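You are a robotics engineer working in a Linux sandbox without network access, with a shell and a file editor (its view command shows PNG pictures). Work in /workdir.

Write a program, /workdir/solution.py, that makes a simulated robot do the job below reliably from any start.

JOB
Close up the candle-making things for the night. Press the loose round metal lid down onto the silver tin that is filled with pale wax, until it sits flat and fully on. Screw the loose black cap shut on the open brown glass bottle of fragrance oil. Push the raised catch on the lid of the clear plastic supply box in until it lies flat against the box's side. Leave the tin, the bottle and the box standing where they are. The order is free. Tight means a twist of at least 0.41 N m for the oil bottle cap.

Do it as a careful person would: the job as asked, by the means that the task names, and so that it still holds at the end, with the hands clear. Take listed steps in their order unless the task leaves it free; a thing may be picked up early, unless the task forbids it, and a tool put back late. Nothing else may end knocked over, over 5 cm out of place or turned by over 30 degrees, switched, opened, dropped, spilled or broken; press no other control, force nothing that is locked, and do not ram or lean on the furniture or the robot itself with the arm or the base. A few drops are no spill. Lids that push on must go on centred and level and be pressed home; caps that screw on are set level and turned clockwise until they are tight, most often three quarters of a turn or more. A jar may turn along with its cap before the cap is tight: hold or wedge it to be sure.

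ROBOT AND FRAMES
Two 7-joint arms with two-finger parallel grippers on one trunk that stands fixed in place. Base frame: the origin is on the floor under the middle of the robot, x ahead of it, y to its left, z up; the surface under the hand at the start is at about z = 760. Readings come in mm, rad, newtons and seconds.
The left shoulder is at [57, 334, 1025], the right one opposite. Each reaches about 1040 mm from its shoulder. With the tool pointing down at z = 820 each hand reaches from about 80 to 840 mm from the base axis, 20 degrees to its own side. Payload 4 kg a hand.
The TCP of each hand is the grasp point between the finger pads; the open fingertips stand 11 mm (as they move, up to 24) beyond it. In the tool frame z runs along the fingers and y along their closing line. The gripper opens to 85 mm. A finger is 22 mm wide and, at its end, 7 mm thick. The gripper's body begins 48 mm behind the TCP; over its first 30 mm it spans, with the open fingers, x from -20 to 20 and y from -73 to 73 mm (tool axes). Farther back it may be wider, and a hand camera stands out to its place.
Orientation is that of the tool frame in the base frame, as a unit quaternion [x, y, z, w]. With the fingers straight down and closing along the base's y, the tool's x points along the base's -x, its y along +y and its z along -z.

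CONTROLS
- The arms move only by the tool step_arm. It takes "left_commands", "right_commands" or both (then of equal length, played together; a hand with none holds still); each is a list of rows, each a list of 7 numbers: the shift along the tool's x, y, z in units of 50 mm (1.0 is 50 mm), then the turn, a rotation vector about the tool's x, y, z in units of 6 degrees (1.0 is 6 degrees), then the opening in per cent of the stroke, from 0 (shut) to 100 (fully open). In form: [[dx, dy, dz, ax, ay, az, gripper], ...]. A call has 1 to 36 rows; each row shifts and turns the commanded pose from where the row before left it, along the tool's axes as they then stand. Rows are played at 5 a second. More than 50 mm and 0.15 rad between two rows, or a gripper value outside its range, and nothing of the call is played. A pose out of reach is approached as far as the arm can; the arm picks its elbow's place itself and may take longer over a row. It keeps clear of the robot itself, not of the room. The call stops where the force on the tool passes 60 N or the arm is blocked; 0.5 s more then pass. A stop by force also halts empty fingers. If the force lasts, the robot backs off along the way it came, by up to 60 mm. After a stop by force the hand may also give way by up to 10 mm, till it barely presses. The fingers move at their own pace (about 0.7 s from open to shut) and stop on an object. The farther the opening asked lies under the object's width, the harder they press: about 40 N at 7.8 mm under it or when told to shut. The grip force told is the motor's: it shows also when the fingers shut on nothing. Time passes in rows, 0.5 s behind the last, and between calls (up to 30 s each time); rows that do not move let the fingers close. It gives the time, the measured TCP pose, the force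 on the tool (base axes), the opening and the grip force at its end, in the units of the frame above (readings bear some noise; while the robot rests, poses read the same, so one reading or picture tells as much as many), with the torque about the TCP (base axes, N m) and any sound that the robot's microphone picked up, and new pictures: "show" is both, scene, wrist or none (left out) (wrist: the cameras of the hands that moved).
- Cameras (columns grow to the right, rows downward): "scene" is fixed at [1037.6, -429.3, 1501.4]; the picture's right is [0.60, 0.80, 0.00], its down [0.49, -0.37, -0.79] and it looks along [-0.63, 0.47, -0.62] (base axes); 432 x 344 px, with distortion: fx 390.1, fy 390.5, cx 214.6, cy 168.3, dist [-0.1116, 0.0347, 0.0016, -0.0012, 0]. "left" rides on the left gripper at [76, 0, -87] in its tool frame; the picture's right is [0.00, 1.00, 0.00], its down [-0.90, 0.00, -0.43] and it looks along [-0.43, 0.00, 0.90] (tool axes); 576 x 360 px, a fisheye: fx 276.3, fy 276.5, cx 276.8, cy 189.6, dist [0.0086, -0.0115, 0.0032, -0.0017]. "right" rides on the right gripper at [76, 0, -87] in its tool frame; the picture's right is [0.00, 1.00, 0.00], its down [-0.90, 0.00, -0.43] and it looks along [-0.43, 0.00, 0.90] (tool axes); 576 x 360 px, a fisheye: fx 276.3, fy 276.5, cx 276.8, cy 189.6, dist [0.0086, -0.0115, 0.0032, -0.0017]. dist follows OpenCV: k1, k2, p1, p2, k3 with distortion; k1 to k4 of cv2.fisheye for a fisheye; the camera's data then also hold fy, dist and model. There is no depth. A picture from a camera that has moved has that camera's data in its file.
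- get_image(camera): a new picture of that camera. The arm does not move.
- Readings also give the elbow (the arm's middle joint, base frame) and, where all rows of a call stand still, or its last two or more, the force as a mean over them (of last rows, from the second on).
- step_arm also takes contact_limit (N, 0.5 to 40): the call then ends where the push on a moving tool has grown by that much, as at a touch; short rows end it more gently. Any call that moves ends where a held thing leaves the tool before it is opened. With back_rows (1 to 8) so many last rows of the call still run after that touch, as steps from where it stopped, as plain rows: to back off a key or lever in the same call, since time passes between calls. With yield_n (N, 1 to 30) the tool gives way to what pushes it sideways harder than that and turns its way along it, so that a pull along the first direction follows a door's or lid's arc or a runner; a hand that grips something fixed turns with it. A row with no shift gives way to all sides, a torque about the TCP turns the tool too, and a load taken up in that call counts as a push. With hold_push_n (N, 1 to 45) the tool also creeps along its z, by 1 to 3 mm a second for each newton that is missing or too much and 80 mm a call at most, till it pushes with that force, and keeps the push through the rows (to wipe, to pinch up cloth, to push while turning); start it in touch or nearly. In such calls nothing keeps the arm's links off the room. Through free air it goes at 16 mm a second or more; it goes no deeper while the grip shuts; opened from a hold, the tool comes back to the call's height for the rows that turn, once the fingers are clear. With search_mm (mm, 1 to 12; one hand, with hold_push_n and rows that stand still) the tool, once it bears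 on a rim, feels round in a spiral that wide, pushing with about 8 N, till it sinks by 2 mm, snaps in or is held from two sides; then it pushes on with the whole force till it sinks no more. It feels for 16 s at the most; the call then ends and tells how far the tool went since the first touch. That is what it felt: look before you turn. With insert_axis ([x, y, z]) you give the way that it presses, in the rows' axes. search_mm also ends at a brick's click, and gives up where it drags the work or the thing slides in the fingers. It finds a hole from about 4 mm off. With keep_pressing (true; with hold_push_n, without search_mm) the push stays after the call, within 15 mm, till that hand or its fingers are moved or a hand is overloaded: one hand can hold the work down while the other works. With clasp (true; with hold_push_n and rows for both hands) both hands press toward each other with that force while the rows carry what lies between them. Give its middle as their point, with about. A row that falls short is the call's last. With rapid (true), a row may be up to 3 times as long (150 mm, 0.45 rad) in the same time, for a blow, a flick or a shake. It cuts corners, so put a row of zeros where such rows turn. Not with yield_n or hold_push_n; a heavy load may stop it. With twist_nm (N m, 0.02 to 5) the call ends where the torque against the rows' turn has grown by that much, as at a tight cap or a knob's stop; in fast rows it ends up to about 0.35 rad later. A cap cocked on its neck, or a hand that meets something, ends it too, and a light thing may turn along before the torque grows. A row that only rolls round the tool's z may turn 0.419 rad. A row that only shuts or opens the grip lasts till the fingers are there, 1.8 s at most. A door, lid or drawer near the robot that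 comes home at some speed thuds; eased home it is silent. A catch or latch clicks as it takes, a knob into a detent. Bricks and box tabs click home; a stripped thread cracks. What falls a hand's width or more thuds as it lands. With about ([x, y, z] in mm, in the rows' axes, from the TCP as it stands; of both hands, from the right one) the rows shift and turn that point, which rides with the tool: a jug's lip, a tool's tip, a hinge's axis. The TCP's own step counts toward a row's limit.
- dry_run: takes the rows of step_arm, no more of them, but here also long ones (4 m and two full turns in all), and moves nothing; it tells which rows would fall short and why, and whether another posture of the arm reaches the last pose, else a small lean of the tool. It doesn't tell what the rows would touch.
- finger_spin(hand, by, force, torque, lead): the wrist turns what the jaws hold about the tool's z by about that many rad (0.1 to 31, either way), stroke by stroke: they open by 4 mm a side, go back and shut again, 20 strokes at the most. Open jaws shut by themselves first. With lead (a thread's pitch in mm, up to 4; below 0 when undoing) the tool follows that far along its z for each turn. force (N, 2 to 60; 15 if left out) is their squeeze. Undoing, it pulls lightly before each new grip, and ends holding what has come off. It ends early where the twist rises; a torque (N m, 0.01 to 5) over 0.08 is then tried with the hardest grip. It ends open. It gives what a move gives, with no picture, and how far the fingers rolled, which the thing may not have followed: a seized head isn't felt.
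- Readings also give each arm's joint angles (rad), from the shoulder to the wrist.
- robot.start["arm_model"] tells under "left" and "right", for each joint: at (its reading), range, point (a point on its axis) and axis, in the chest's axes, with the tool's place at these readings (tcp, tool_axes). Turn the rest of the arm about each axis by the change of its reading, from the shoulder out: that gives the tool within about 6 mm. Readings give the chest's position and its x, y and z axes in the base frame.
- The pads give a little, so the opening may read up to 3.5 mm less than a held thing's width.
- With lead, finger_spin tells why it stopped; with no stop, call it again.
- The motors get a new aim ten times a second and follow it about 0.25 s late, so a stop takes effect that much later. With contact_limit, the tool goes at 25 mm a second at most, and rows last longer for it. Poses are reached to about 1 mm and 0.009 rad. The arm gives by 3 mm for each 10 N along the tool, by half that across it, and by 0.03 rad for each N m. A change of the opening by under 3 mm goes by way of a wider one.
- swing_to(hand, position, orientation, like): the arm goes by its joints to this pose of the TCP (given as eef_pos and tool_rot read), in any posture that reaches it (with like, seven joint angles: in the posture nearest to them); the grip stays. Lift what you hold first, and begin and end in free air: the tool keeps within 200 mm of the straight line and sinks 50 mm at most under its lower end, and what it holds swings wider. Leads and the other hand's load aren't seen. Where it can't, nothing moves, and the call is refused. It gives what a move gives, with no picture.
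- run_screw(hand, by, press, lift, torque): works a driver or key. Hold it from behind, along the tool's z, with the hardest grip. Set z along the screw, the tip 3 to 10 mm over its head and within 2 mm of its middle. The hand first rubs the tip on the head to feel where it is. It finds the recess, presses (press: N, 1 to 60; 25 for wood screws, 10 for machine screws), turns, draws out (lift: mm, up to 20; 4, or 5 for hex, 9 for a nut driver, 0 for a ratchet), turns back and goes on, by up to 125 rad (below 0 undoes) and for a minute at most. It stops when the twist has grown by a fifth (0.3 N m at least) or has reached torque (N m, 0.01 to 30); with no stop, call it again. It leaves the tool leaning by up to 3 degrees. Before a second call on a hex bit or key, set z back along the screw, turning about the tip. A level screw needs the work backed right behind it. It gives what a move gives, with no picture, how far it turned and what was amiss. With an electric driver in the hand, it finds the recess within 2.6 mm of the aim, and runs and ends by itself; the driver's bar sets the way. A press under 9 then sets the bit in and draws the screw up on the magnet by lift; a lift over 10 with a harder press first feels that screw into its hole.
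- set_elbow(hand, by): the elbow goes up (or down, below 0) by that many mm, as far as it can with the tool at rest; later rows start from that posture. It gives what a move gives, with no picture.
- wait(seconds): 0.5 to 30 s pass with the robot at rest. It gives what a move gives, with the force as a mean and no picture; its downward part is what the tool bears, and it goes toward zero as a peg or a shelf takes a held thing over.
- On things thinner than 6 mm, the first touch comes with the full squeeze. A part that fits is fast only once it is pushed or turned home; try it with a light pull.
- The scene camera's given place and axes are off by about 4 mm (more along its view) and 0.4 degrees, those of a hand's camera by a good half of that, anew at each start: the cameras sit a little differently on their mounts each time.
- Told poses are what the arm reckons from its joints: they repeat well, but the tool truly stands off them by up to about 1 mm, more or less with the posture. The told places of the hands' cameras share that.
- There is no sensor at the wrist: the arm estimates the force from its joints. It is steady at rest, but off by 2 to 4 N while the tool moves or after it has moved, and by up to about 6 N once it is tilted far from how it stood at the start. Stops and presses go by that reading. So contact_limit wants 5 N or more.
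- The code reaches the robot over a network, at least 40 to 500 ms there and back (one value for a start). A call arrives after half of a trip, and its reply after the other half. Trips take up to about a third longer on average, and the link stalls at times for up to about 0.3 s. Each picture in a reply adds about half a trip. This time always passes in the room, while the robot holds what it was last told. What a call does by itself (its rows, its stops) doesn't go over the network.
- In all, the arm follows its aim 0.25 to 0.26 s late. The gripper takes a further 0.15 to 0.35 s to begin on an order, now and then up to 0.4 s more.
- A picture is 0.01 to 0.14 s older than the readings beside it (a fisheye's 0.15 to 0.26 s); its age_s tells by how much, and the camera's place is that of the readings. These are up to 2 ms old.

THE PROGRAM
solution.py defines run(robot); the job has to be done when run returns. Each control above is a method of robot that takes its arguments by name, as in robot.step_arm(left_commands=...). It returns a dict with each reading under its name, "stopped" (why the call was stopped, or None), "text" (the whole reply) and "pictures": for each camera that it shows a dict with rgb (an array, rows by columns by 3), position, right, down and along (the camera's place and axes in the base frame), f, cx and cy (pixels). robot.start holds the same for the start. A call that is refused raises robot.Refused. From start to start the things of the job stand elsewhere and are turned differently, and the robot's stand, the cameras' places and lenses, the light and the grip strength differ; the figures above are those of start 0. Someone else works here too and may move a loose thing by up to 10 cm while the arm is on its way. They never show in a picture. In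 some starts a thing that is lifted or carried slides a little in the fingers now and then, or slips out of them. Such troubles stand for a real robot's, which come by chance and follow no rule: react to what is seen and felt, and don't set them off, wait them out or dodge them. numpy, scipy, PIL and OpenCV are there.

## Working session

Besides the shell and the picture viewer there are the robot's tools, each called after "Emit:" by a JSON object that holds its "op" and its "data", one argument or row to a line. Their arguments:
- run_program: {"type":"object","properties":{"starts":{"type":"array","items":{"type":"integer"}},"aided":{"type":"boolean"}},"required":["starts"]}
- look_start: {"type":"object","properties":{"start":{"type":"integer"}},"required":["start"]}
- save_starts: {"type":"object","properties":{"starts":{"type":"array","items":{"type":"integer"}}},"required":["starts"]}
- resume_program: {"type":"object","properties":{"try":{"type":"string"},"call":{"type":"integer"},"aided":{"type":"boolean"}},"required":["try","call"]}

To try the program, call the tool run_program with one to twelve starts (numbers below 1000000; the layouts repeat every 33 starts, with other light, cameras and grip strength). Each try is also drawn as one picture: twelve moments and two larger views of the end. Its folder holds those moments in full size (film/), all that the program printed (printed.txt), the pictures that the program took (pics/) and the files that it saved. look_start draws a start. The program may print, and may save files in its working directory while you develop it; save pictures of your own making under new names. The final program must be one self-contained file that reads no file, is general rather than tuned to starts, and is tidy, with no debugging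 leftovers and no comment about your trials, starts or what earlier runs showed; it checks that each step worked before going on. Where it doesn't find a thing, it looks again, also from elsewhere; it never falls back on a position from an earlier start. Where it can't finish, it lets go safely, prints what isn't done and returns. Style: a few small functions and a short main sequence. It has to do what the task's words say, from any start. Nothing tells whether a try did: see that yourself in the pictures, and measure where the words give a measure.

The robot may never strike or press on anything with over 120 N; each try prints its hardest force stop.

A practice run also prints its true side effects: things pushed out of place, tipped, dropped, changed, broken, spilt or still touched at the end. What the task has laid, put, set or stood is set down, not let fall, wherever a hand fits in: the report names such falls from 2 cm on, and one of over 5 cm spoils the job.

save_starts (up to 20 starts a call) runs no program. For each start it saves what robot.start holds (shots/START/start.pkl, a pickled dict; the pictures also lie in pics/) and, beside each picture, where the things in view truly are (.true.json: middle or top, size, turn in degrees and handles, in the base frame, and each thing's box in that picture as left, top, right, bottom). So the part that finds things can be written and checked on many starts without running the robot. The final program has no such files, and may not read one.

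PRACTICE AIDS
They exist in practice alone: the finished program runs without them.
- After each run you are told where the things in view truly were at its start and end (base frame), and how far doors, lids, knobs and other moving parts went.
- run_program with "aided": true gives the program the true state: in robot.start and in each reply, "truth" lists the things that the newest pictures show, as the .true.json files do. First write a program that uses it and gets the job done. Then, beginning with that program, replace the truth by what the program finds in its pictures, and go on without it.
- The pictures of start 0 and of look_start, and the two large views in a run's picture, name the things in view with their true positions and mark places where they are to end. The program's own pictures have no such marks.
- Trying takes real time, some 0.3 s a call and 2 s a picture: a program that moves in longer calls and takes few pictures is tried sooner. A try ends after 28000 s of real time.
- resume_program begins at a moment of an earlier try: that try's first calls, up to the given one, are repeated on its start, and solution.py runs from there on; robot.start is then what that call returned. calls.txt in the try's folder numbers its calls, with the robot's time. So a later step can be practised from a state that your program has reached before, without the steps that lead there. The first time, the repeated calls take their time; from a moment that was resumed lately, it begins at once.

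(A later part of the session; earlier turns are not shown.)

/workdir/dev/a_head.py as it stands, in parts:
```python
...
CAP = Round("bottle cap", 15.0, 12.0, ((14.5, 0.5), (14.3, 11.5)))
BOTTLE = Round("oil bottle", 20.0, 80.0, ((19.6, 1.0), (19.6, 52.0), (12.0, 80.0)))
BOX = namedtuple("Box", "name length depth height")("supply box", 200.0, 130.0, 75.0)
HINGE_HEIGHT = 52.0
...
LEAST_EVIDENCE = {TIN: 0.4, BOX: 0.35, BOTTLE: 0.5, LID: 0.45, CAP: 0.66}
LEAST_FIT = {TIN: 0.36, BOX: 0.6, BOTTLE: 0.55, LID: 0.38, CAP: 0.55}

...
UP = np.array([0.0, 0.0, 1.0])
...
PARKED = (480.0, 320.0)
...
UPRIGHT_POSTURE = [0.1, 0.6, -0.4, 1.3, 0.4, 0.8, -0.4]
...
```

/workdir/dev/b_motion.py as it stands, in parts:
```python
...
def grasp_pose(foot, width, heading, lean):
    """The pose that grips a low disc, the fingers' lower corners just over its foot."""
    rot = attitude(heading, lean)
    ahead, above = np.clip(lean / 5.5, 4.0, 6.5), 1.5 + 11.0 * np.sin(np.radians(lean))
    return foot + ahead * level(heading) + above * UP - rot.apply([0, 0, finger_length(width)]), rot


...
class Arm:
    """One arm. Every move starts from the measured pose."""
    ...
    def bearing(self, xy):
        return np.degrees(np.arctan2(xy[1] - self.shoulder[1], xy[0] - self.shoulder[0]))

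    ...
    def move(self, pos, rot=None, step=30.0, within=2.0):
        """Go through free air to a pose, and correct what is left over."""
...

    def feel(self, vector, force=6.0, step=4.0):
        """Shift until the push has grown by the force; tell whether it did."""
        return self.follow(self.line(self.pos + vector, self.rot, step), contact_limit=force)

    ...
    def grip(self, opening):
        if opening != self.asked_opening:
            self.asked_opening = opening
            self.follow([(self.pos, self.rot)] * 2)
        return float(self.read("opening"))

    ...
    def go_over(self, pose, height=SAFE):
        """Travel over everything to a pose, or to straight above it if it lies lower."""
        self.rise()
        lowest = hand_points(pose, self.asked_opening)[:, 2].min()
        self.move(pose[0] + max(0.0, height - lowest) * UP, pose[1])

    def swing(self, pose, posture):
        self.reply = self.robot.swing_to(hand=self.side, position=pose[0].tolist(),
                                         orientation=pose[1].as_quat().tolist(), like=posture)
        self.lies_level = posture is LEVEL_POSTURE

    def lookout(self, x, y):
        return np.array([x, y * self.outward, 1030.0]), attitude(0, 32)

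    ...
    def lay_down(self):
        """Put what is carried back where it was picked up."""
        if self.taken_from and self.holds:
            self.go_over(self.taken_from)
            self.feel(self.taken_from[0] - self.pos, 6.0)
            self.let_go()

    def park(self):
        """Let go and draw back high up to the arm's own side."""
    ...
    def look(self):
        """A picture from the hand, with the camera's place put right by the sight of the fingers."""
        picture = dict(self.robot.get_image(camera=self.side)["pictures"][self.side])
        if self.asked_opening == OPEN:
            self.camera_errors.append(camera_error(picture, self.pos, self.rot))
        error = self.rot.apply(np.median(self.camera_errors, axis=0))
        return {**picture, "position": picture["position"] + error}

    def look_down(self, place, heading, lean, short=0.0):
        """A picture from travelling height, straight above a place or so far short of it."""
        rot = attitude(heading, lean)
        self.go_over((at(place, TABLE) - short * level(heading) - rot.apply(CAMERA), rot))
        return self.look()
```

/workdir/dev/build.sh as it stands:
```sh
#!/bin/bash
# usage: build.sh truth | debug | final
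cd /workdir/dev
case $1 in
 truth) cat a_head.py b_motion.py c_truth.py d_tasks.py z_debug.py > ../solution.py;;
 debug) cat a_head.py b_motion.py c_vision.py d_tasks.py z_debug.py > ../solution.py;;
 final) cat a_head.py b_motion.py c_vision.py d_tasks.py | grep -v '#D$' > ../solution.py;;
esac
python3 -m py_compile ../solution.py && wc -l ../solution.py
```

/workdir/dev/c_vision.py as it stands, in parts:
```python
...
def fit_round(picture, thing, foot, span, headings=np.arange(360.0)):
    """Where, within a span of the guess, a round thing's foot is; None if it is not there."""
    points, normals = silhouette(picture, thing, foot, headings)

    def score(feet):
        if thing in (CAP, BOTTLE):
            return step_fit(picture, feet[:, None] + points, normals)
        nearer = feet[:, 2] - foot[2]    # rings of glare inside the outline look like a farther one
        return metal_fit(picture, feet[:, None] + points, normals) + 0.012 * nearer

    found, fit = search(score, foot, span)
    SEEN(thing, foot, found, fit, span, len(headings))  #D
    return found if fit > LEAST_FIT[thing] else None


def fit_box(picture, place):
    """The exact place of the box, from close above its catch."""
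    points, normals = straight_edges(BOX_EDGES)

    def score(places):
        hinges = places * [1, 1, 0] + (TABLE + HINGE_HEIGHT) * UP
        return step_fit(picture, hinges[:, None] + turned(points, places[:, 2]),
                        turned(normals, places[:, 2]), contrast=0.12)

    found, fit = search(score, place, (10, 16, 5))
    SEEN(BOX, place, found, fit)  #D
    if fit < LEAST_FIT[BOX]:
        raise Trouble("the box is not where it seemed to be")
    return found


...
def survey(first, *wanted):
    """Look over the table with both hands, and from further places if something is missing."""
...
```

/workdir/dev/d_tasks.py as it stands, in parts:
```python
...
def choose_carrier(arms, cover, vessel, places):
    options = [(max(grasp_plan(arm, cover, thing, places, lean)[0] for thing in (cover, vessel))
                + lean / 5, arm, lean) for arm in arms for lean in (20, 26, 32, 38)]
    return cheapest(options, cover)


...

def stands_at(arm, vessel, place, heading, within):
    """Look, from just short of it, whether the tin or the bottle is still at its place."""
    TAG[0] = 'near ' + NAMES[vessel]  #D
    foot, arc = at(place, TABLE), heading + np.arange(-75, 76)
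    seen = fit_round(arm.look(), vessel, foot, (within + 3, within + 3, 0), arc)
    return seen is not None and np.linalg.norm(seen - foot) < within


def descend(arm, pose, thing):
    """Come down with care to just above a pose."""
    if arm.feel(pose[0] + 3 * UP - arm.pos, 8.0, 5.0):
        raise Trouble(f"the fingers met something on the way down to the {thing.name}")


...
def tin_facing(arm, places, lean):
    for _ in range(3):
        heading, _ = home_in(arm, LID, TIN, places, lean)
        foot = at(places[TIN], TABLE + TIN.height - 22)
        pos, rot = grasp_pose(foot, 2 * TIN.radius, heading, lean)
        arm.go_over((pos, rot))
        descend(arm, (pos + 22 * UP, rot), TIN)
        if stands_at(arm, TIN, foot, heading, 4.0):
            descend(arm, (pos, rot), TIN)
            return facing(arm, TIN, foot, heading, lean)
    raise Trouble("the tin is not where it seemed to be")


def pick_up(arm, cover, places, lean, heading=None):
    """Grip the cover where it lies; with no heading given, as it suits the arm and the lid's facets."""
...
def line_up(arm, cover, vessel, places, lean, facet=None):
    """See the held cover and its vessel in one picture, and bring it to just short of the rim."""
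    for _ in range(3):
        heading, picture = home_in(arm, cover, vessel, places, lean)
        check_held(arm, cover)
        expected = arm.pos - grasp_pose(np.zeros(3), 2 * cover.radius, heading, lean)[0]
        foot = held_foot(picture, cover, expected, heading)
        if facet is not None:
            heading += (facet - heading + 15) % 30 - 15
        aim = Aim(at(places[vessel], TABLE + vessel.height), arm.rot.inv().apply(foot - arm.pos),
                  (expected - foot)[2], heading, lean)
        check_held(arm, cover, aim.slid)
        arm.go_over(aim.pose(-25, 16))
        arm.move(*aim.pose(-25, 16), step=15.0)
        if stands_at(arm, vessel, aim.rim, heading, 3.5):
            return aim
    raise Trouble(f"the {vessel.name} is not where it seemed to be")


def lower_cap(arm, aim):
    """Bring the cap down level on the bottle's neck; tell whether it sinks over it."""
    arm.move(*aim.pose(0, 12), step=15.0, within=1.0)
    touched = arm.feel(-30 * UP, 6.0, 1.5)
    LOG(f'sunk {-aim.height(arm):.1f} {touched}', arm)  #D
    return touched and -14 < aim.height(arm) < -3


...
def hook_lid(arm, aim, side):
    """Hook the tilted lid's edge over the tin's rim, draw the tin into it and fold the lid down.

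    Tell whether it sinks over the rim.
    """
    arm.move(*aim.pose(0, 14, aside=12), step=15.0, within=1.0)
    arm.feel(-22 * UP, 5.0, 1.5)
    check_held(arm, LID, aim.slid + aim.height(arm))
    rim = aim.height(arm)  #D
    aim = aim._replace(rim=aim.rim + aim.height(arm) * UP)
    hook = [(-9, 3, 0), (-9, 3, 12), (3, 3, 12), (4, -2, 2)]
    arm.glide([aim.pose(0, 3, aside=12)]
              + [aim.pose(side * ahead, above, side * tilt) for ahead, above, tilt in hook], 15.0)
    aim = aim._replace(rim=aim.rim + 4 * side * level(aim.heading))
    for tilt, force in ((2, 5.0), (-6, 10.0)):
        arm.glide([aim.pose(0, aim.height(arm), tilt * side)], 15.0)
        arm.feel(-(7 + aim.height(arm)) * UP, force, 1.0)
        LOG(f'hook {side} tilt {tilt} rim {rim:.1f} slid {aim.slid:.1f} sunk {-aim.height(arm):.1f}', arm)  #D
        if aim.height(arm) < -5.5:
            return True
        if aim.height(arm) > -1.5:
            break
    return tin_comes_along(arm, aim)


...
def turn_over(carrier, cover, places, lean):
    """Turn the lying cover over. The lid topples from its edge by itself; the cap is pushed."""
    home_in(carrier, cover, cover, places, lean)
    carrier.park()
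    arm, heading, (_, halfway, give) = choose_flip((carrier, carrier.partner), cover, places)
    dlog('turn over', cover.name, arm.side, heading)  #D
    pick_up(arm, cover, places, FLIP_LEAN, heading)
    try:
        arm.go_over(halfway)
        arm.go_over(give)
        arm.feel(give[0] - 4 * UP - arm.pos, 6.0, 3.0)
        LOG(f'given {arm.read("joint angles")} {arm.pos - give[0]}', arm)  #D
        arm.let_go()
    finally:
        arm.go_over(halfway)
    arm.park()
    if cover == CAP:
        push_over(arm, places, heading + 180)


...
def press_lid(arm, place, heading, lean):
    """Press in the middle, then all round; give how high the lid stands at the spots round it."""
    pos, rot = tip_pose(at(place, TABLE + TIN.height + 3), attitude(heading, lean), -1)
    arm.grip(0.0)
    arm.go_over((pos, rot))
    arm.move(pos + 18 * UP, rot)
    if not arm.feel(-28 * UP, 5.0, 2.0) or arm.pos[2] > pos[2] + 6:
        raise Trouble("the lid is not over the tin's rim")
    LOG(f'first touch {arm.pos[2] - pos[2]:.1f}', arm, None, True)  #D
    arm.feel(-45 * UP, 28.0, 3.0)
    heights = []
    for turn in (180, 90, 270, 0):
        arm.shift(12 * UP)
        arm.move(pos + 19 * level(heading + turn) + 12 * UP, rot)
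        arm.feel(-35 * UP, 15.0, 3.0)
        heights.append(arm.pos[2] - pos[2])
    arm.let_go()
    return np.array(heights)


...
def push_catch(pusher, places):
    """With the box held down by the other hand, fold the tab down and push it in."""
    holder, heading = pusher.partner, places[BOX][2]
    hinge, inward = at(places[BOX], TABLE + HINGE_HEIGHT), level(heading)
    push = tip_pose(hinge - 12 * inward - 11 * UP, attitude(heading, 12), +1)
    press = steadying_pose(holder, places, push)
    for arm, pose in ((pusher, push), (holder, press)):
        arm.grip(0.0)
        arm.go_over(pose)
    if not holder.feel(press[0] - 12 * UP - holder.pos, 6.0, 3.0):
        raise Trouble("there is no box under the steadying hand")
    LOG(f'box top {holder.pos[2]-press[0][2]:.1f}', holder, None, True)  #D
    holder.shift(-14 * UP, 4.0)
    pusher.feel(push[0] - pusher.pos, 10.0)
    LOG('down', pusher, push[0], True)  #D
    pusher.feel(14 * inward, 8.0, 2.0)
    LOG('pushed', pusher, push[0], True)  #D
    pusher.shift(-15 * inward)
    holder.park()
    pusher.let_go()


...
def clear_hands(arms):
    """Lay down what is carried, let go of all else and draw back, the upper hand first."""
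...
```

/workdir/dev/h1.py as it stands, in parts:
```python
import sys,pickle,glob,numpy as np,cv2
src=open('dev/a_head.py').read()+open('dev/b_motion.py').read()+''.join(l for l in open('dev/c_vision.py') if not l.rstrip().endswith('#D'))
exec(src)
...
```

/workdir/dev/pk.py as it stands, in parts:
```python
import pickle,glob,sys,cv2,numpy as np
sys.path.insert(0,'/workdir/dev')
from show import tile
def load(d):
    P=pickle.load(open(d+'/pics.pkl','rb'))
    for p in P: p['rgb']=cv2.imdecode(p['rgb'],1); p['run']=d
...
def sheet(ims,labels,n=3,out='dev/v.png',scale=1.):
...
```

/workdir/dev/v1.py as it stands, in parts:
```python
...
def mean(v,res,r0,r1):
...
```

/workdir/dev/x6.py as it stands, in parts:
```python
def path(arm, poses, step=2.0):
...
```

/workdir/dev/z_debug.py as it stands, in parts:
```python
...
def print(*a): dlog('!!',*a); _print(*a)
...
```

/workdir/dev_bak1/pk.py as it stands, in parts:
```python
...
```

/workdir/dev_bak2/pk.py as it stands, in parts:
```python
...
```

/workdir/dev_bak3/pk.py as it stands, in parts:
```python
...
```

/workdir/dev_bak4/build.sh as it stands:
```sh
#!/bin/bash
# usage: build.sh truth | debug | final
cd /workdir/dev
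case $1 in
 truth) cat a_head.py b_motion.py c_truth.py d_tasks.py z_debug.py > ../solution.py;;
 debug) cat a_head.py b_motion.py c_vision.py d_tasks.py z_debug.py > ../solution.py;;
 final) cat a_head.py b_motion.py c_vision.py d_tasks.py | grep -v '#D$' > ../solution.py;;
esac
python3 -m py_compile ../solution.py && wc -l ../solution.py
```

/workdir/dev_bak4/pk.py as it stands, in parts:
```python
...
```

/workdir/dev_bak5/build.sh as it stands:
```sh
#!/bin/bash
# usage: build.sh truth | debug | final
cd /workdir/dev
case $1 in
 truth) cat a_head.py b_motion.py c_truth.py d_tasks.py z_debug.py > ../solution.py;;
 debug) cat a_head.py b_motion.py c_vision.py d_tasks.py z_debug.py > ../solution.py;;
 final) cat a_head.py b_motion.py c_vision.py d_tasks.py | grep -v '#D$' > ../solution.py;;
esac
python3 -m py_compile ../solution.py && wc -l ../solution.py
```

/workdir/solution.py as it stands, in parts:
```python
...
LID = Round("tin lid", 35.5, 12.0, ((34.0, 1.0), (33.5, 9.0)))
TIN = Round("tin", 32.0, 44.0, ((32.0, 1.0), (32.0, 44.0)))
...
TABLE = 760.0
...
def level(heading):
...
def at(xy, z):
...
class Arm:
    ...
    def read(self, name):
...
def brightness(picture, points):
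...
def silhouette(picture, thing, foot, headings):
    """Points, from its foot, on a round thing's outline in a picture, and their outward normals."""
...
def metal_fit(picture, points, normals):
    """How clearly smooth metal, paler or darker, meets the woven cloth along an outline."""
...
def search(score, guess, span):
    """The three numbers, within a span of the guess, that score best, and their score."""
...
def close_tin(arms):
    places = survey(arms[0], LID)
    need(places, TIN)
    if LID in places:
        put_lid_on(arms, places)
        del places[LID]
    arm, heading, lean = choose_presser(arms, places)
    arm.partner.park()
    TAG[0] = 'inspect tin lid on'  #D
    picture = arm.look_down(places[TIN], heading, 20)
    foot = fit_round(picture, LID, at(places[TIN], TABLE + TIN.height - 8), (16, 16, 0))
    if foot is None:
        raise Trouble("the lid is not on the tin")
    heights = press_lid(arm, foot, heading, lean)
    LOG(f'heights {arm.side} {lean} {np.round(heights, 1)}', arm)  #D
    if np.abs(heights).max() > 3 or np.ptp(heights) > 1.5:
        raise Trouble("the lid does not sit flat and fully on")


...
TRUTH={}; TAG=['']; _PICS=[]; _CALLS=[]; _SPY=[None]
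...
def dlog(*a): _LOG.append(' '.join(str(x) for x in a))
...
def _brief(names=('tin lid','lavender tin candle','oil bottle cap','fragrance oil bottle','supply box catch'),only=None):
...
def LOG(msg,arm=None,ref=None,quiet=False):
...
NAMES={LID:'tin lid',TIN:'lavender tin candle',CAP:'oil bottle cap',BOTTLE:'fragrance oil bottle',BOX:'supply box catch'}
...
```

```bash
cd /workdir; for s in $(seq 132 143); do echo -n "$s: "; grep -E "fit tin (360|151)" runs/048_start$s/log.txt | head -12 | sed -E 's/.*fit tin (360|151) ([0-9.]+) moved.*err \[ *([-0-9.]+) +([-0-9.]+).*/\1:\2(\3,\4)/; s/^360:/T/; s/^151:/h/' | tr '\n' ' '; echo; done; grep -h "hook " runs/048_start*/log.txt | cut -c1-60;  python3 - <<'E'
import pickle,numpy as np
C=pickle.load(open('runs/048_start143/calls.pkl','rb'))
for n,k,kw,r in C:
    if 68<=n<=78 and 'left_eef_pos' in r: print(n,k,kw.get('contact_limit'),r['left_eef_pos'],r['left_ft_force'],r['left_opening'],(r['stopped'] or '')[:110],r.get('time'))
E
```

```text
132: T0.47(-0.7,0.4) h0.25(-59.7,-64.8) T0.23(-49.,-50.8) T0.52(-2.4,-0.7) h0.56(-1.8,-1.) T0.53(-1.8,0.4) h0.56(-2.6,0.2) 
133: T0.46(0.7,-0.4) h0.55(-2.,0.5) T0.48(-0.9,-1.7) h0.57(-1.3,-1.3) 
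134: T0.40(-1.1,0.4) h0.52(-0.3,-0.1) T0.40(-1.4,0.4) h0.47(-1.5,1.5) 
135: T0.36(-0.6,0.1) T0.37(-0.7,0.) h0.60(0.1,0.8) T0.39(-0.6,0.1) h0.55(-1.8,1.) 
136: T0.50(-1.,0.1) h0.45(-3.1,0.2) T0.46(-1.9,-0.4) h0.58(-1.9,0.) 
137: T0.35(-0.,-0.) T0.34(0.2,0.6) T0.35(0.2,0.4) T0.36(0.1,0.9) h0.46(-3.4,0.5) T0.33(1.1,0.3) T0.34(0.3,1.2) T0.37(-0.1,0.6) T0.34(-0.,-0.4) T0.34(-0.1,0.8) T0.34(0.4,-0.1) T0.36(-0.4,0.6) 
138: T0.48(-0.4,2.4) h0.50(0.5,1.2) T0.43(0.,2.5) h0.52(-1.4,1.2) 
139: T0.49(0.1,-0.7) h0.58(-2.,0.) T0.46(-0.9,-1.) h0.54(-1.6,0.) 
140: T0.55(-0.9,0.6) h0.26(-36.4,86.9) T0.19(-39.1,91.7) T0.51(-1.2,0.9) h0.50(-2.7,3.4) T0.54(-1.,0.8) h0.58(-0.8,0.) h0.59(-1.5,0.2) T0.54(-0.3,0.2) h0.55(-3.2,3.6) T0.53(-0.7,0.7) h0.55(-3.1,3.4) 
141: T0.48(0.9,2.) h0.58(-0.4,2.6) T0.50(-0.,1.8) h0.61(-0.7,2.1) 
142: T0.48(0.4,-0.2) h0.26(88.1,-8.7) T0.19(75.2,3.2) T0.45(-1.4,-0.3) h0.58(-1.7,0.2) T0.47(0.1,-0.4) h0.69(-1.3,-0.) 
143: T0.34(-1.,-0.1) T0.37(-1.5,0.1) h0.59(0.1,0.7) T0.40(-1.2,0.5) h0.53(-2.1,-0.3) 
[82] hook 1 tilt 2 rim -1.5 slid 1.5 sunk 7.7  lid [735, 206
[63] hook 1 tilt 2 rim -0.2 slid 5.7 sunk 6.1  lid [786, 226
[62] hook 1 tilt 2 rim -2.6 slid 1.9 sunk 6.8  lid [751, 184
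[75] hook 1 tilt 2 rim -1.6 slid 1.5 sunk 7.7  lid [715, 32,
[61] hook 1 tilt 2 rim -0.9 slid 0.9 sunk 6.4  lid [741, 268
[612] hook 1 tilt 2 rim 0.1 slid 6.9 sunk 7.1  lid [801, 56,
[62] hook 1 tilt 2 rim -0.6 slid 0.5 sunk 7.3  lid [720, 50,
[64] hook 1 tilt 2 rim 0.2 slid -0.6 sunk 7.3  lid [785, 145
[81] hook 1 tilt 2 rim -0.3 slid 3.4 sunk 5.0  lid [770, 170
[84] hook 1 tilt -6 rim -0.3 slid 3.4 sunk 5.4  lid [770, 17
[145] hook -1 tilt 2 rim 0.0 slid 4.6 sunk 6.8  lid [766, 17
[60] hook 1 tilt 2 rim -0.0 slid -0.4 sunk 6.8  lid [798, 13
[81] hook 1 tilt 2 rim -0.8 slid 0.6 sunk 6.8  lid [746, 294
[76] hook 1 tilt 2 rim 6.3 slid 0.4 sunk 5.7  lid [769, 157,
68 step_arm None [737.7, 163.1, 885.9] [2.0, 1.0, 0.6] 68.9  131.3
69 step_arm None [737.3, 162.7, 840.4] [3.9, 1.7, 0.4] 68.9  133.3
71 step_arm None [763.6, 170.4, 838.9] [3.4, 0.6, -0.1] 68.9  135.6
72 step_arm 5.0 [764.6, 170.1, 831.0] [4.5, 3.5, 1.2] 68.9 stopped in row 8 (left hand): the force on the tool changed by as much as was asked; the commanded pose now li 138.0
73 step_arm 15.0 [764.0, 158.5, 829.5] [4.8, 1.7, -0.5] 68.9  144.9
74 step_arm 15.0 [765.6, 158.0, 829.1] [2.0, 1.2, 0.2] 68.9  146.2
75 step_arm 5.0 [765.3, 157.8, 825.2] [3.6, 2.6, 2.7] 68.9 stopped in row 6 (left hand): the force on the tool changed by as much as was asked; the commanded pose now li 148.5
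77 step_arm None [765.2, 157.8, 825.2] [3.6, 1.9, 2.9] 85.3  151.0
78 step_arm None [764.8, 157.3, 874.5] [3.8, 1.4, 1.8] 85.3  152.7
```

```bash
cd /workdir; bash dev/build.sh final >/dev/null; cat > /tmp/q.py <<'E'
exec(open('/workdir/solution.py').read())
import sys,glob,pickle; sys.path.insert(0,'/workdir/dev')
from pk import load
def parts(picture, points, normals):
    inner, outer = (brightness(picture, points + gap * normals) for gap in (-0.8, 0.8))
    ig, og = (np.minimum(np.abs(side[:, 2:] - side[:, :-2]), 0.15) for side in (inner, outer))
    step = np.minimum(np.abs(ndimage.uniform_filter1d(outer - inner, 15)), 0.25)
    return og.mean(),ig.mean(),step.mean()
def fitv(p,thing,foot,span=14):
    points, normals = silhouette(p, thing, foot, np.arange(360.))
    f,s=search(lambda f: metal_fit(p, f[:, None] + points, normals), foot,(span,span,0))
    return [s,*parts(p,f[None,None]+points,normals)]
rng=np.random.default_rng(0); out=[]
for d in sorted(glob.glob('runs/03[78]_start*')+glob.glob('runs/048_start*')):
    P=load(d); seen={}
    for p in P:
        for thing,name in ((TIN,'lavender tin candle'),(LID,'tin lid')):
            if p['tag'].startswith('inspect '+name) and not p['tag'].endswith(' on') and name in p['seen'] and seen.get(p['tag'],0)<1:
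                c=at(p['truth'][name]['centre'],TABLE)
                if np.hypot(*(np.array(p['position'])-c)[:2])>110: continue
                seen[p['tag']]=1
                out.append((d,thing.name,0,fitv(p,thing,c)))
                for r in (24,35,50,80):
                    out.append((d,thing.name,r,fitv(p,thing,c+r*level(rng.uniform(-100,100)))))
pickle.dump(out,open('/tmp/fits.pkl','wb'))
for n in ('tin','tin lid'):
  for r in (0,24,35,50,80):
    v=np.array([o[3] for o in out if o[1]==n and o[2]==r]); rel=1-v[:,2]/v[:,1]
    print(n,r,len(v),'fit',np.percentile(v[:,0],[0,5,50,95,100]).round(2),'rel',np.percentile(rel,[0,5,50,95,100]).round(2),'step',np.percentile(v[:,3],[0,50,100]).round(2))
E
python3 /tmp/q.py
```

```text
tin 0 36 fit [0.29 0.32 0.49 0.55 0.61] rel [0.12 0.22 0.43 0.57 0.59] step [0.11 0.18 0.22]
tin 24 36 fit [0.14 0.17 0.22 0.31 0.37] rel [0.11 0.12 0.22 0.32 0.41] step [0.04 0.09 0.15]
tin 35 36 fit [0.12 0.14 0.18 0.23 0.24] rel [0.06 0.12 0.22 0.29 0.31] step [0.03 0.06 0.11]
tin 50 36 fit [0.13 0.14 0.19 0.22 0.24] rel [0.11 0.14 0.22 0.3  0.31] step [0.04 0.06 0.08]
tin 80 36 fit [0.12 0.14 0.19 0.25 0.25] rel [0.11 0.13 0.22 0.28 0.31] step [0.05 0.07 0.1 ]
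tin lid 0 36 fit [0.34 0.39 0.5  0.57 0.58] rel [0.23 0.33 0.48 0.56 0.59] step [0.14 0.19 0.21]
tin lid 24 36 fit [0.18 0.19 0.23 0.38 0.55] rel [-0.02  0.08  0.24  0.35  0.55] step [0.06 0.08 0.21]
tin lid 35 36 fit [0.12 0.13 0.18 0.21 0.23] rel [0.16 0.19 0.25 0.33 0.36] step [0.04 0.05 0.08]
tin lid 50 36 fit [0.12 0.15 0.19 0.23 0.25] rel [0.11 0.13 0.2  0.27 0.33] step [0.04 0.07 0.09]
tin lid 80 36 fit [0.16 0.17 0.21 0.25 0.27] rel [0.15 0.16 0.21 0.28 0.46] step [0.05 0.07 0.1 ]
```

```bash
cd /workdir; python3 - <<'E'
p='dev/a_head.py'; s=open(p).read()
s=s.replace("LEAST_FIT = {TIN: 0.36, BOX: 0.6, BOTTLE: 0.55, LID: 0.38, CAP: 0.55}","LEAST_FIT = {TIN: 0.27, BOX: 0.6, BOTTLE: 0.5, LID: 0.31, CAP: 0.5}")
open(p,'w').write(s)
p='dev/c_vision.py'; s=open(p).read()
s=s.replace('''    return found if fit > LEAST_FIT[thing] else None
''','''    luck = (360 / len(headings)) ** 0.3    # a part of an outline fits more easily by chance
    return found if fit > luck * LEAST_FIT[thing] else None
''')
open(p,'w').write(s)
p='dev/d_tasks.py'; s=open(p).read()
s=s.replace("def stands_at(arm, vessel, place, heading, within):","def stands_at(arm, vessel, place, heading, within=6.0):")
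s=s.replace("stands_at(arm, TIN, foot, heading, 4.0)","stands_at(arm, TIN, foot, heading)").replace("stands_at(arm, vessel, aim.rim, heading, 3.5)","stands_at(arm, vessel, aim.rim, heading)")
s=s.replace("arm.feel(-22 * UP, 5.0, 1.5)","arm.feel(-22 * UP, 7.0, 1.5)").replace("arm.feel(-30 * UP, 6.0, 1.5)","arm.feel(-30 * UP, 7.0, 1.5)")
s=s.replace("arm.feel(give[0] - 4 * UP - arm.pos, 6.0, 3.0)","arm.feel(give[0] - 4 * UP - arm.pos, 7.0, 3.0)").replace("arm.feel(-28 * UP, 5.0, 2.0)","arm.feel(-28 * UP, 7.0, 2.0)")
s=s.replace("holder.feel(press[0] - 12 * UP - holder.pos, 6.0, 3.0)","holder.feel(press[0] - 12 * UP - holder.pos, 7.0, 3.0)")
open(p,'w').write(s)
p='dev/b_motion.py'; s=open(p).read()
s=s.replace("def feel(self, vector, force=6.0, step=4.0):","def feel(self, vector, force, step=4.0):").replace("self.feel(self.taken_from[0] - self.pos, 6.0)","self.feel(self.taken_from[0] - self.pos, 7.0)")
open(p,'w').write(s)
E
cat > dev/x14.py <<'E'

def _run(robot):
    arms = [Arm(robot, "left"), Arm(robot, "right")]
    for arm, partner in zip(arms, arms[::-1]):
        arm.partner = partner
        arm.swing(arm.lookout(*PARKED), UPRIGHT_POSTURE)
    places=survey(arms[0],LID); home=places[LID].copy()
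    arm,lean=choose_carrier(arms,LID,TIN,places)
    for drop in DROPS:
      try:
        places[LID]=at(TRUTH['tin lid']['centre'],0); places[TIN]=at(TRUTH[NAMES[TIN]]['centre'],0)
        pick_up(arm,LID,places,lean,arm.bearing(places[LID]))
        aim=line_up(arm,LID,TIN,places,lean)
        arm.move(*aim.pose(drop[0],max(14,drop[1]),0,drop[3])); arm.move(*aim.pose(*drop),step=5.0); arm.grip(85.0); arm.park()
        survey(arm)
        TAG[0]='drop'; arm.look_down(places[TIN],aim.heading,20)
        l,t=TRUTH['tin lid'],TRUTH[NAMES[TIN]]; c=np.array(l['centre']); off=c-t['centre']
        o=np.degrees(np.arctan2(off[1],off[0]))
        dlog('RES',drop,'off',np.hypot(*off[:2]).round(),'dir',round(o-aim.heading),'z',c[2],'tilt',l['tilt'])
        if l['tilt']>150: dlog('RES upside down'); places[LID]=at(c,0); turn_over(arm,LID,places,lean); arm.look(); continue
        b=arm.bearing(c); h=b+(o-b+90)%180-90
        pose=grasp_pose(c-5*UP,71,h,20); arm.go_over(pose); descend(arm,pose,LID); arm.move(*pose); w=arm.grip(0.0)
        arm.taken_from=grasp_pose(at(home,TABLE),71,arm.bearing(home),20); arm.lay_down(); arm.park(); arm.look_down(home,0,20)
        dlog('RES   back',round(h-b),w,_brief(only=['tin lid',NAMES[TIN]]))
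      except Trouble as e:
        print(e); clear_hands(arms); LOG('',arm)
E
bash dev/build.sh debug; (cat dev/x14.py; echo "DROPS=[(-25,16,0,0),(0,14,0,12),(-9,3,12,0),(0,3,0,12),(-12,15,0,6),(-25,50,0,0),(-40,30,0,0),(3,3,12,0),(-55,56,0,0)]") >> solution.py
```

```text
1180 ../solution.py
```

Emit:
{"op": "run_program", "data": {
  "starts": [122,139],
  "aided": true
}}

```text
start 122: the program ran to its end; ended at 867 s after 440 calls; force stops 0; side effects: none; picture: runs/049_start122/film.png
truly, at the start (base frame, mm): lavender tin candle middle [719.0, 301.0, 782.0], turned -178.0 degrees; fragrance oil bottle middle [735.0, 138.0, 800.0], turned -4.0 degrees; supply box catch middle [648.0, -170.0, 813.0], turned to 80.0 degrees (shut 0.0, open 80.0); dye bottle cap middle [687.0, -167.0, 805.0], turned -178.0 degrees; dye bottle middle [687.0, -150.0, 805.0], turned -178.0 degrees; dye bottle middle [688.0, -222.0, 805.0], turned -176.0 degrees; dye bottle cap middle [689.0, -239.0, 805.0], turned -176.0 degrees; supply box lid middle [719.0, -170.0, 829.0], turned to -0.0 degrees (shut 0.0, open 115.0); long tealight wick middle [688.0, -98.0, 810.0], turned -90.0 degrees; dye bottle middle [677.0, -166.0, 774.0], turned -178.0 degrees; dye bottle cap middle [677.0, -183.0, 774.0], turned -178.0 degrees; dye bottle middle [679.0, -227.0, 774.0], turned 3.0 degrees; dye bottle cap middle [680.0, -244.0, 774.0], turned 3.0 degrees; dye bottle cap middle [684.0, -122.0, 774.0], turned 172.0 degrees; long tealight wick middle [722.0, -210.0, 810.0], turned -90.0 degrees; lift-out tray middle [720.0, -170.0, 804.0], turned -90.0 degrees
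truly, at the end (base frame, mm): lavender tin candle middle [719.0, 300.0, 782.0], turned -179.0 degrees; fragrance oil bottle middle [735.0, 138.0, 800.0], turned -4.0 degrees; supply box catch middle [648.0, -170.0, 813.0], turned to 80.0 degrees (shut 0.0, open 80.0); tin lid middle [641.0, 233.0, 766.0], turned 79.0 degrees; oil bottle cap middle [630.0, 80.0, 766.0], turned -90.0 degrees; tabbed wick middle [836.0, 196.0, 790.0], turned -90.0 degrees; tabbed wick middle [845.0, 262.0, 790.0], turned -90.0 degrees; tabbed wick middle [872.0, 221.0, 790.0], turned -90.0 degrees; fluted tart mould middle [865.0, 320.0, 770.0], turned -90.0 degrees; tabbed wick middle [882.0, 243.0, 790.0], turned -90.0 degrees; dye bottle cap middle [689.0, -239.0, 805.0], turned -176.0 degrees; dye bottle middle [688.0, -222.0, 805.0], turned -176.0 degrees; fluted tart mould middle [865.0, 400.0, 770.0], turned -90.0 degrees; dye bottle cap middle [680.0, -244.0, 774.0], turned 3.0 degrees; dye bottle middle [679.0, -227.0, 774.0], turned 3.0 degrees; dye bottle cap middle [687.0, -167.0, 805.0], turned -178.0 degrees
truly, parts that move: supply box catch turns from 0 (shut) to 80 (open) degrees: 80 at the start, 80 to 80 on the way, 80 at the end; supply box lid turns from 0 (shut) to 115 (open) degrees: -0 at the start, -0 to -0 on the way, -0 at the end
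the right hand fell 5 mm short

start 139: the program ran to its end; ended at 749 s after 440 calls; force stops 0; side effects: none; picture: runs/049_start139/film.png
truly, at the start (base frame, mm): lavender tin candle middle [783.0, 149.0, 782.0], turned -172.0 degrees; fragrance oil bottle middle [782.0, 15.0, 800.0], turned -152.0 degrees; supply box catch middle [698.0, -220.0, 813.0], turned to 80.0 degrees (shut 0.0, open 80.0); tin lid middle [680.0, 200.0, 766.0], turned -90.0 degrees; oil bottle cap middle [680.0, 30.0, 766.0], turned -90.0 degrees; dye bottle middle [737.0, -200.0, 805.0], turned -178.0 degrees; long tealight wick middle [738.0, -148.0, 810.0], turned -90.0 degrees; dye bottle cap middle [737.0, -217.0, 805.0], turned -178.0 degrees; dye bottle middle [738.0, -272.0, 805.0], turned -176.0 degrees; supply box lid middle [769.0, -220.0, 829.0], turned to -0.0 degrees (shut 0.0, open 115.0); dye bottle middle [727.0, -216.0, 774.0], turned -178.0 degrees; dye bottle cap middle [734.0, -172.0, 774.0], turned 172.0 degrees; dye bottle cap middle [727.0, -233.0, 774.0], turned -178.0 degrees; dye bottle middle [737.0, -155.0, 774.0], turned 172.0 degrees; dye bottle cap middle [739.0, -289.0, 805.0], turned -176.0 degrees; dye bottle middle [729.0, -277.0, 774.0], turned 3.0 degrees
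truly, at the end (base frame, mm): lavender tin candle middle [784.0, 150.0, 782.0], turned -171.0 degrees; fragrance oil bottle middle [782.0, 15.0, 800.0], turned -152.0 degrees; supply box catch middle [698.0, -220.0, 813.0], turned to 80.0 degrees (shut 0.0, open 80.0); tin lid middle [698.0, 196.0, 766.0], turned 161.0 degrees; oil bottle cap middle [680.0, 30.0, 766.0], turned -90.0 degrees; tabbed wick middle [886.0, 146.0, 790.0], turned -90.0 degrees; tabbed wick middle [895.0, 212.0, 790.0], turned -90.0 degrees; tabbed wick middle [922.0, 171.0, 790.0], turned -90.0 degrees; fluted tart mould middle [915.0, 270.0, 770.0], turned -90.0 degrees; tabbed wick middle [932.0, 193.0, 790.0], turned -90.0 degrees; fluted tart mould middle [915.0, 350.0, 770.0], turned -90.0 degrees; dye bottle cap middle [739.0, -289.0, 805.0], turned -176.0 degrees; dye bottle middle [738.0, -272.0, 805.0], turned -176.0 degrees; dye bottle cap middle [737.0, -217.0, 805.0], turned -178.0 degrees; dye bottle cap middle [730.0, -294.0, 774.0], turned 3.0 degrees; wick centring bar middle [975.0, 140.0, 761.0], turned -85.0 degrees
truly, parts that move: supply box catch turns from 0 (shut) to 80 (open) degrees: 80 at the start, 80 to 80 on the way, 80 at the end; supply box lid turns from 0 (shut) to 115 (open) degrees: -0 at the start, -0 to -0 on the way, -0 at the end
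```

```bash
cd /workdir; for d in runs/049*; do echo $d; grep -E "^RES|!!|^survey" $d/log.txt | sed -E 's/\| (box|bottle|cap) [^|]*//g' | cut -c1-150; done
```

```text
runs/049_start122
survey | tin 0.99/0.37 e1 | lid 0.69/0.26 e1 
survey | tin 0.96/0.27 e1 | lid 0.59/0.26 e1 
RES (-25, 16, 0, 0) off 100.0 dir 176 z 766.0 tilt 180
RES upside down
survey | tin 0.51/0.25 e1 | lid 0.27/0.24 e163 
RES (0, 14, 0, 12) off 35.0 dir 85 z 792.0 tilt 55
RES   back 82 68.8 lid [609, 253, 766] y92 t0; candle [719, 301, 782] y-178 t0
survey | tin 0.61/0.25 e12 | lid 0.25/0.25 e197 
RES (-9, 3, 12, 0) off 11.0 dir -172 z 808.0 tilt 21
RES   back 8 70.7 lid [630, 249, 766] y88 t0; candle [719, 300, 782] y-178 t0
survey | tin 0.49/0.26 e2 | lid 0.26/0.26 e148 
RES (0, 3, 0, 12) off 35.0 dir 88 z 792.0 tilt 53
RES   back 85 70.7 lid [608, 246, 766] y33 t0; candle [719, 300, 782] y-178 t0
survey | tin 0.64/0.26 e1 | lid 0.25/0.24 e206 
RES (-12, 15, 0, 6) off 35.0 dir 158 z 792.0 tilt 55
RES   back -23 69.2 lid [645, 246, 766] y67 t0; candle [719, 300, 782] y-178 t0
survey | tin 0.98/0.25 e2 | lid 0.61/0.27 e2 
RES (-25, 50, 0, 0) off 119.0 dir 172 z 766.0 tilt 180
RES upside down
!! the right hand fell 5 mm short
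survey | tin 0.95/0.39 e2 | lid 0.66/0.26 e3 
RES (-40, 30, 0, 0) off 106.0 dir -164 z 766.0 tilt 0
RES   back 18 69.9 lid [628, 249, 766] y131 t0; candle [720, 300, 782] y-178 t0
survey | tin 0.64/0.25 e7 | lid 0.26/0.26 e185 
RES (3, 3, 12, 0) off 5.0 dir -8 z 808.0 tilt 18
RES   back -8 70.7 lid [631, 248, 766] y135 t0; candle [719, 300, 782] y-179 t0
survey | tin 0.53/0.24 e1 | lid 0.25/0.24 e190 
RES (-55, 56, 0, 0) off 34.0 dir -162 z 792.0 tilt 54
RES   back 19 70.7 lid [641, 233, 766] y79 t0; candle [719, 300, 782] y-179 t0
runs/049_start139
survey | tin 1.05/0.33 e2 | lid 0.63/0.25 e1 
survey | tin 1.03/0.30 e1 | lid 0.64/0.25 e2 
RES (-25, 16, 0, 0) off 95.0 dir 178 z 766.0 tilt 180
RES upside down
survey | tin 0.46/0.27 e2 | lid 0.24/0.23 e111 
RES (0, 14, 0, 12) off 34.0 dir 84 z 792.0 tilt 54
RES   back 65 71.3 lid [668, 196, 766] y51 t0; candle [783, 149, 782] y-172 t0
survey | tin 0.64/0.26 e11 | lid 0.25/0.22 e149 
RES (-9, 3, 12, 0) off 12.0 dir 186 z 808.0 tilt 22
RES   back -10 71.3 lid [682, 199, 766] y47 t0; candle [783, 149, 782] y-172 t0
survey | tin 0.60/0.25 e14 | lid 0.24/0.22 e128 
RES (0, 3, 0, 12) off 16.0 dir 80 z 806.0 tilt 22
RES   back 63 69.8 lid [680, 200, 766] y-28 t0; candle [783, 149, 782] y-172 t0
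survey | tin 0.59/0.27 e2 | lid 0.25/0.24 e176 
RES (-12, 15, 0, 6) off 35.0 dir 137 z 792.0 tilt 54
RES   back -62 70.7 lid [703, 192, 766] y10 t0; candle [784, 149, 782] y-172 t0
survey | tin 1.00/0.31 e3 | lid 0.62/0.26 e1 
RES (-25, 50, 0, 0) off 110.0 dir 192 z 766.0 tilt 180
RES upside down
survey | tin 0.57/0.37 e3 | lid 0.25/0.25 e203 
RES (-40, 30, 0, 0) off 34.0 dir 180 z 793.0 tilt 60
RES   back -17 69.1 lid [699, 195, 766] y151 t0; candle [784, 149, 782] y-172 t0
survey | tin 0.63/0.29 e7 | lid 0.25/0.22 e146 
RES (3, 3, 12, 0) off 4.0 dir 4 z 807.0 tilt 16
RES   back -12 70.1 lid [682, 199, 766] y151 t0; candle [784, 150, 782] y-171 t0
survey | tin 0.56/0.36 e2 | lid 0.25/0.24 e150 
RES (-55, 56, 0, 0) off 33.0 dir 169 z 793.0 tilt 57
RES   back -28 70.7 lid [698, 196, 766] y161 t0; candle [784, 150, 782] y-171 t0
```

```bash
cd /workdir; python3 - <<'E'
import sys; sys.path.insert(0,'dev')
from pk import *
ims=[];L=[]
for r in ('049_start122','049_start139'):
    for p in load('runs/'+r):
        if p['tag']=='drop' and p['truth']['tin lid']['centre'][2]>770:
            ims.append(p['rgb'][70:270,180:380]); L.append(f"t{p['truth']['tin lid']['tilt']}")
sheet(ims,L,5,scale=1.3)
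E
```

```text
(no output)
```

View /workdir/dev/v.png

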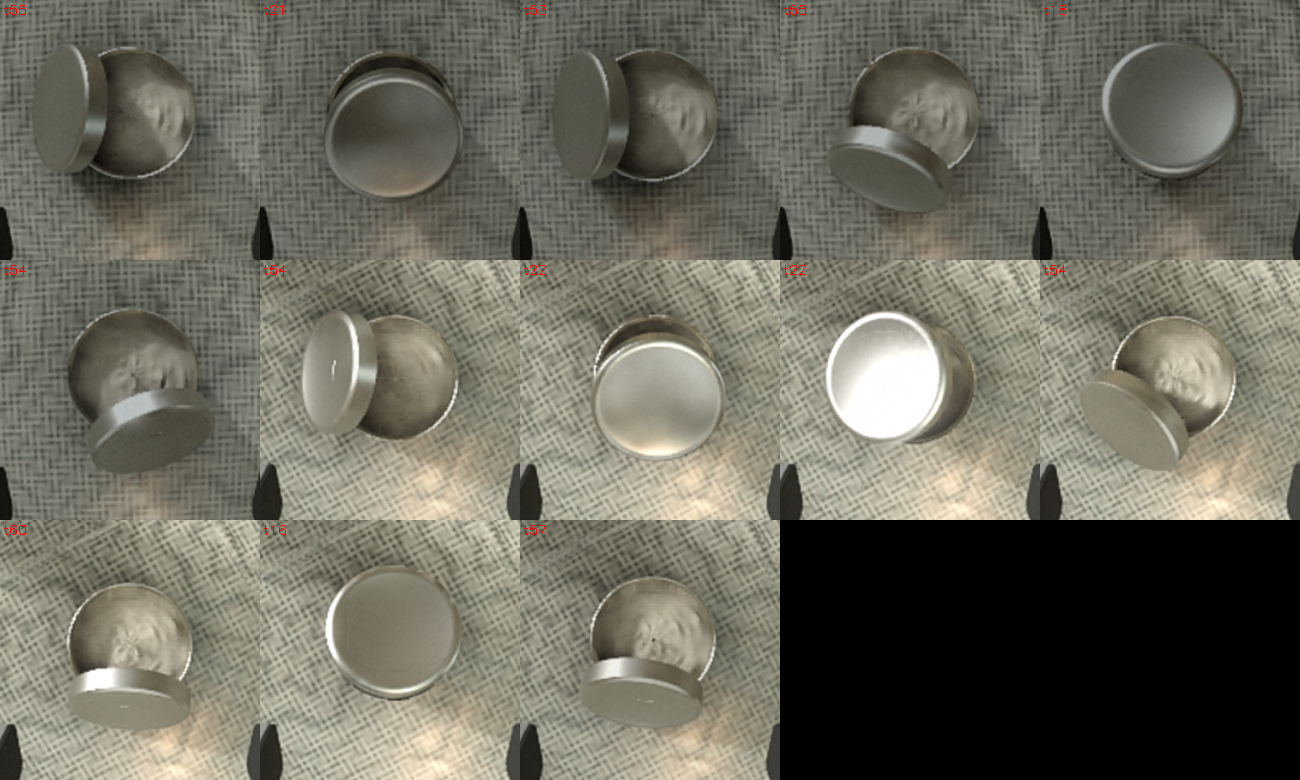

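```bash
cd /workdir; python3 - <<'E'
p='dev/a_head.py'; s=open(p).read()
s=s.replace('''BOX = namedtuple(''','''# How a lid can rest at the tin: its middle's distance from the tin's and its height, and its tilt.
SEATED, LEANING = (0, 41, 0), (34, 32, 55)
ASKEW = [(5, 48, 17), (13, 47, 21)]
BOX = namedtuple(''')
open(p,'w').write(s)
p='dev/c_vision.py'; s=open(p).read()
s=s.replace('''def fit_box(''','''def fit_resting_lid(picture, place, rest):
    """How well the outline fits the tin with the lid resting so; the lid's middle and downhill heading."""
    (off, height, tilt), normals, options = rest, level(np.arange(360.0)), []
    foot = at(place, TABLE)
    lid = np.vstack([radius * normals + (z - LID.height / 2) * UP for radius, z in LID.rings])
    for heading in np.arange(0.0, 360.0 if tilt else 1.0, 10.0):
        middle = off * level(heading) + height * UP
        solid = np.vstack([TIN.radius * normals + TIN.height * UP,
                           middle + Rotation.from_euler("ZY", [heading, tilt], degrees=True).apply(lid)])
        sight = foot + solid - picture["position"]
        points = solid[(sight / -sight[:, 2:] @ normals.T).argmax(axis=0)]
        found, fit = search(lambda feet: metal_fit(picture, feet[:, None] + points, normals), foot, (14, 14, 0))
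        options.append((fit, found + middle, heading))
    return max(options, key=lambda option: option[0])


def fit_box(''')
open(p,'w').write(s)
E
bash dev/build.sh final >/dev/null; cat > /tmp/q.py <<'E'
exec(open('/workdir/solution.py').read())
import sys,glob,time; sys.path.insert(0,'/workdir/dev')
from pk import load
def rep(p,place,lab):
    t0=time.time(); l,t=p['truth']['tin lid'],p['truth']['lavender tin candle']; c=np.array(l['centre']); off=c-t['centre']; o=np.degrees(np.arctan2(off[1],off[0]))
    R=[fit_resting_lid(p,place,r) for r in (SEATED,*ASKEW,LEANING)]; b=max(R[1:],key=lambda r:r[0])
    print(lab,'t',l['tilt'],'off',round(np.hypot(*off[:2])),[round(float(r[0]),2) for r in R],'err',(b[1]-c).round(),round((b[2]-o+180)%360-180),f'{time.time()-t0:.0f}s',flush=True)
for d in sorted(glob.glob('runs/049_start*')):
    for p in load(d):
        if p['tag']=='drop': rep(p,p['position'],d[-3:])
for d in sorted(glob.glob('runs/048_start*')):
    for p in [p for p in load(d) if p['tag']=='inspect tin lid on'][:2]: rep(p,p['position'],d[-3:])
E
python3 /tmp/q.py; grep -h "first touch" runs/0{37,38,48}_start*/log.txt | awk '{print $4}' | sort -n | tr '\n' ' '
```

```text
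122 t 180 off 100 [0.4, 0.35, 0.38, 0.43] err [133. -25.  26.] 167 7s
122 t 55 off 35 [0.33, 0.3, 0.32, 0.36] err [ 31. -44.   0.] -92 7s
122 t 21 off 11 [0.52, 0.52, 0.54, 0.42] err [-0. -1. -1.] -5 7s
122 t 53 off 35 [0.36, 0.3, 0.33, 0.37] err [-19.  -7.   0.] 35 7s
122 t 55 off 35 [0.32, 0.3, 0.32, 0.46] err [16. 13.  0.] -35 8s
122 t 180 off 119 [0.37, 0.37, 0.38, 0.44] err [151. -31.  26.] -179 7s
122 t 0 off 106 [0.4, 0.37, 0.39, 0.44] err [136.   9.  26.] 147 7s
122 t 18 off 5 [0.53, 0.57, 0.46, 0.42] err [ 3. -2.  0.] 1 7s
122 t 54 off 34 [0.32, 0.32, 0.35, 0.44] err [ 4. 24.  0.] -45 7s
139 t 180 off 95 [0.32, 0.33, 0.35, 0.4] err [110. -73.  26.] -177 7s
139 t 54 off 34 [0.29, 0.32, 0.42, 0.41] err [ -8. -21.  15.] -13 7s
139 t 22 off 12 [0.39, 0.42, 0.34, 0.4] err [ 2. -6.  0.] 14 6s
139 t 22 off 16 [0.43, 0.4, 0.46, 0.49] err [-19. -36. -14.] -170 7s
139 t 54 off 35 [0.24, 0.26, 0.3, 0.38] err [ 4. -3.  0.] -6 7s
139 t 180 off 110 [0.32, 0.33, 0.36, 0.39] err [ 90. -73.  26.] 89 6s
139 t 60 off 34 [0.28, 0.29, 0.37, 0.37] err [ 9. 10. -1.] -30 6s
139 t 16 off 4 [0.51, 0.4, 0.39, 0.42] err [ 22. -33. -15.] -23 7s
139 t 57 off 33 [0.27, 0.29, 0.34, 0.37] err [ 7.  4. -1.] -19 6s
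132 t 0 off 0 [0.6, 0.4, 0.39, 0.43] err [-23.  22. -10.] 140 6s
133 t 0 off 0 [0.56, 0.38, 0.38, 0.43] err [ 25.  16. -10.] 30 6s
134 t 0 off 1 [0.4, 0.32, 0.31, 0.33] err [ -6. -34. -10.] -100 6s
135 t 0 off 1 [0.41, 0.33, 0.33, 0.38] err [ 24.  23. -10.] -140 6s
136 t 0 off 0 [0.46, 0.32, 0.32, 0.36] err [ 27.  25. -10.] 40 6s
137 t 0 off 0 [0.47, 0.44, 0.37, 0.36] err [ 1. -0.  6.] 60 5s
138 t 0 off 0 [0.36, 0.33, 0.31, 0.37] err [ 26.  23. -10.] 40 6s
139 t 0 off 0 [0.38, 0.37, 0.37, 0.42] err [ 10. -35. -10.] -70 6s
140 t 0 off 1 [0.46, 0.36, 0.35, 0.39] err [ 19. -30. -10.] -150 6s
141 t 0 off 0 [0.55, 0.44, 0.44, 0.44] err [ 1. -1.  6.] -50 7s
142 t 0 off 0 [0.54, 0.41, 0.36, 0.42] err [ 13.  32. -10.] 60 7s
143 t 20 off 7 [0.46, 0.46, 0.37, 0.37] err [-1.  4.  0.] -4 6s
143 t 20 off 9 [0.5, 0.49, 0.37, 0.36] err [-5.  3.  0.] -109 6s
-0.1 0.3 0.7 0.9 0.9 0.9 1.0 1.0 1.0 1.0 1.0 1.0 1.0 1.0 1.1 1.1 1.1 1.1 1.1 1.2 1.2 1.2 1.3 1.3 1.3 1.4 1.4 1.4 1.4 1.5 1.5 1.6 1.7 2.1 2.8 
```

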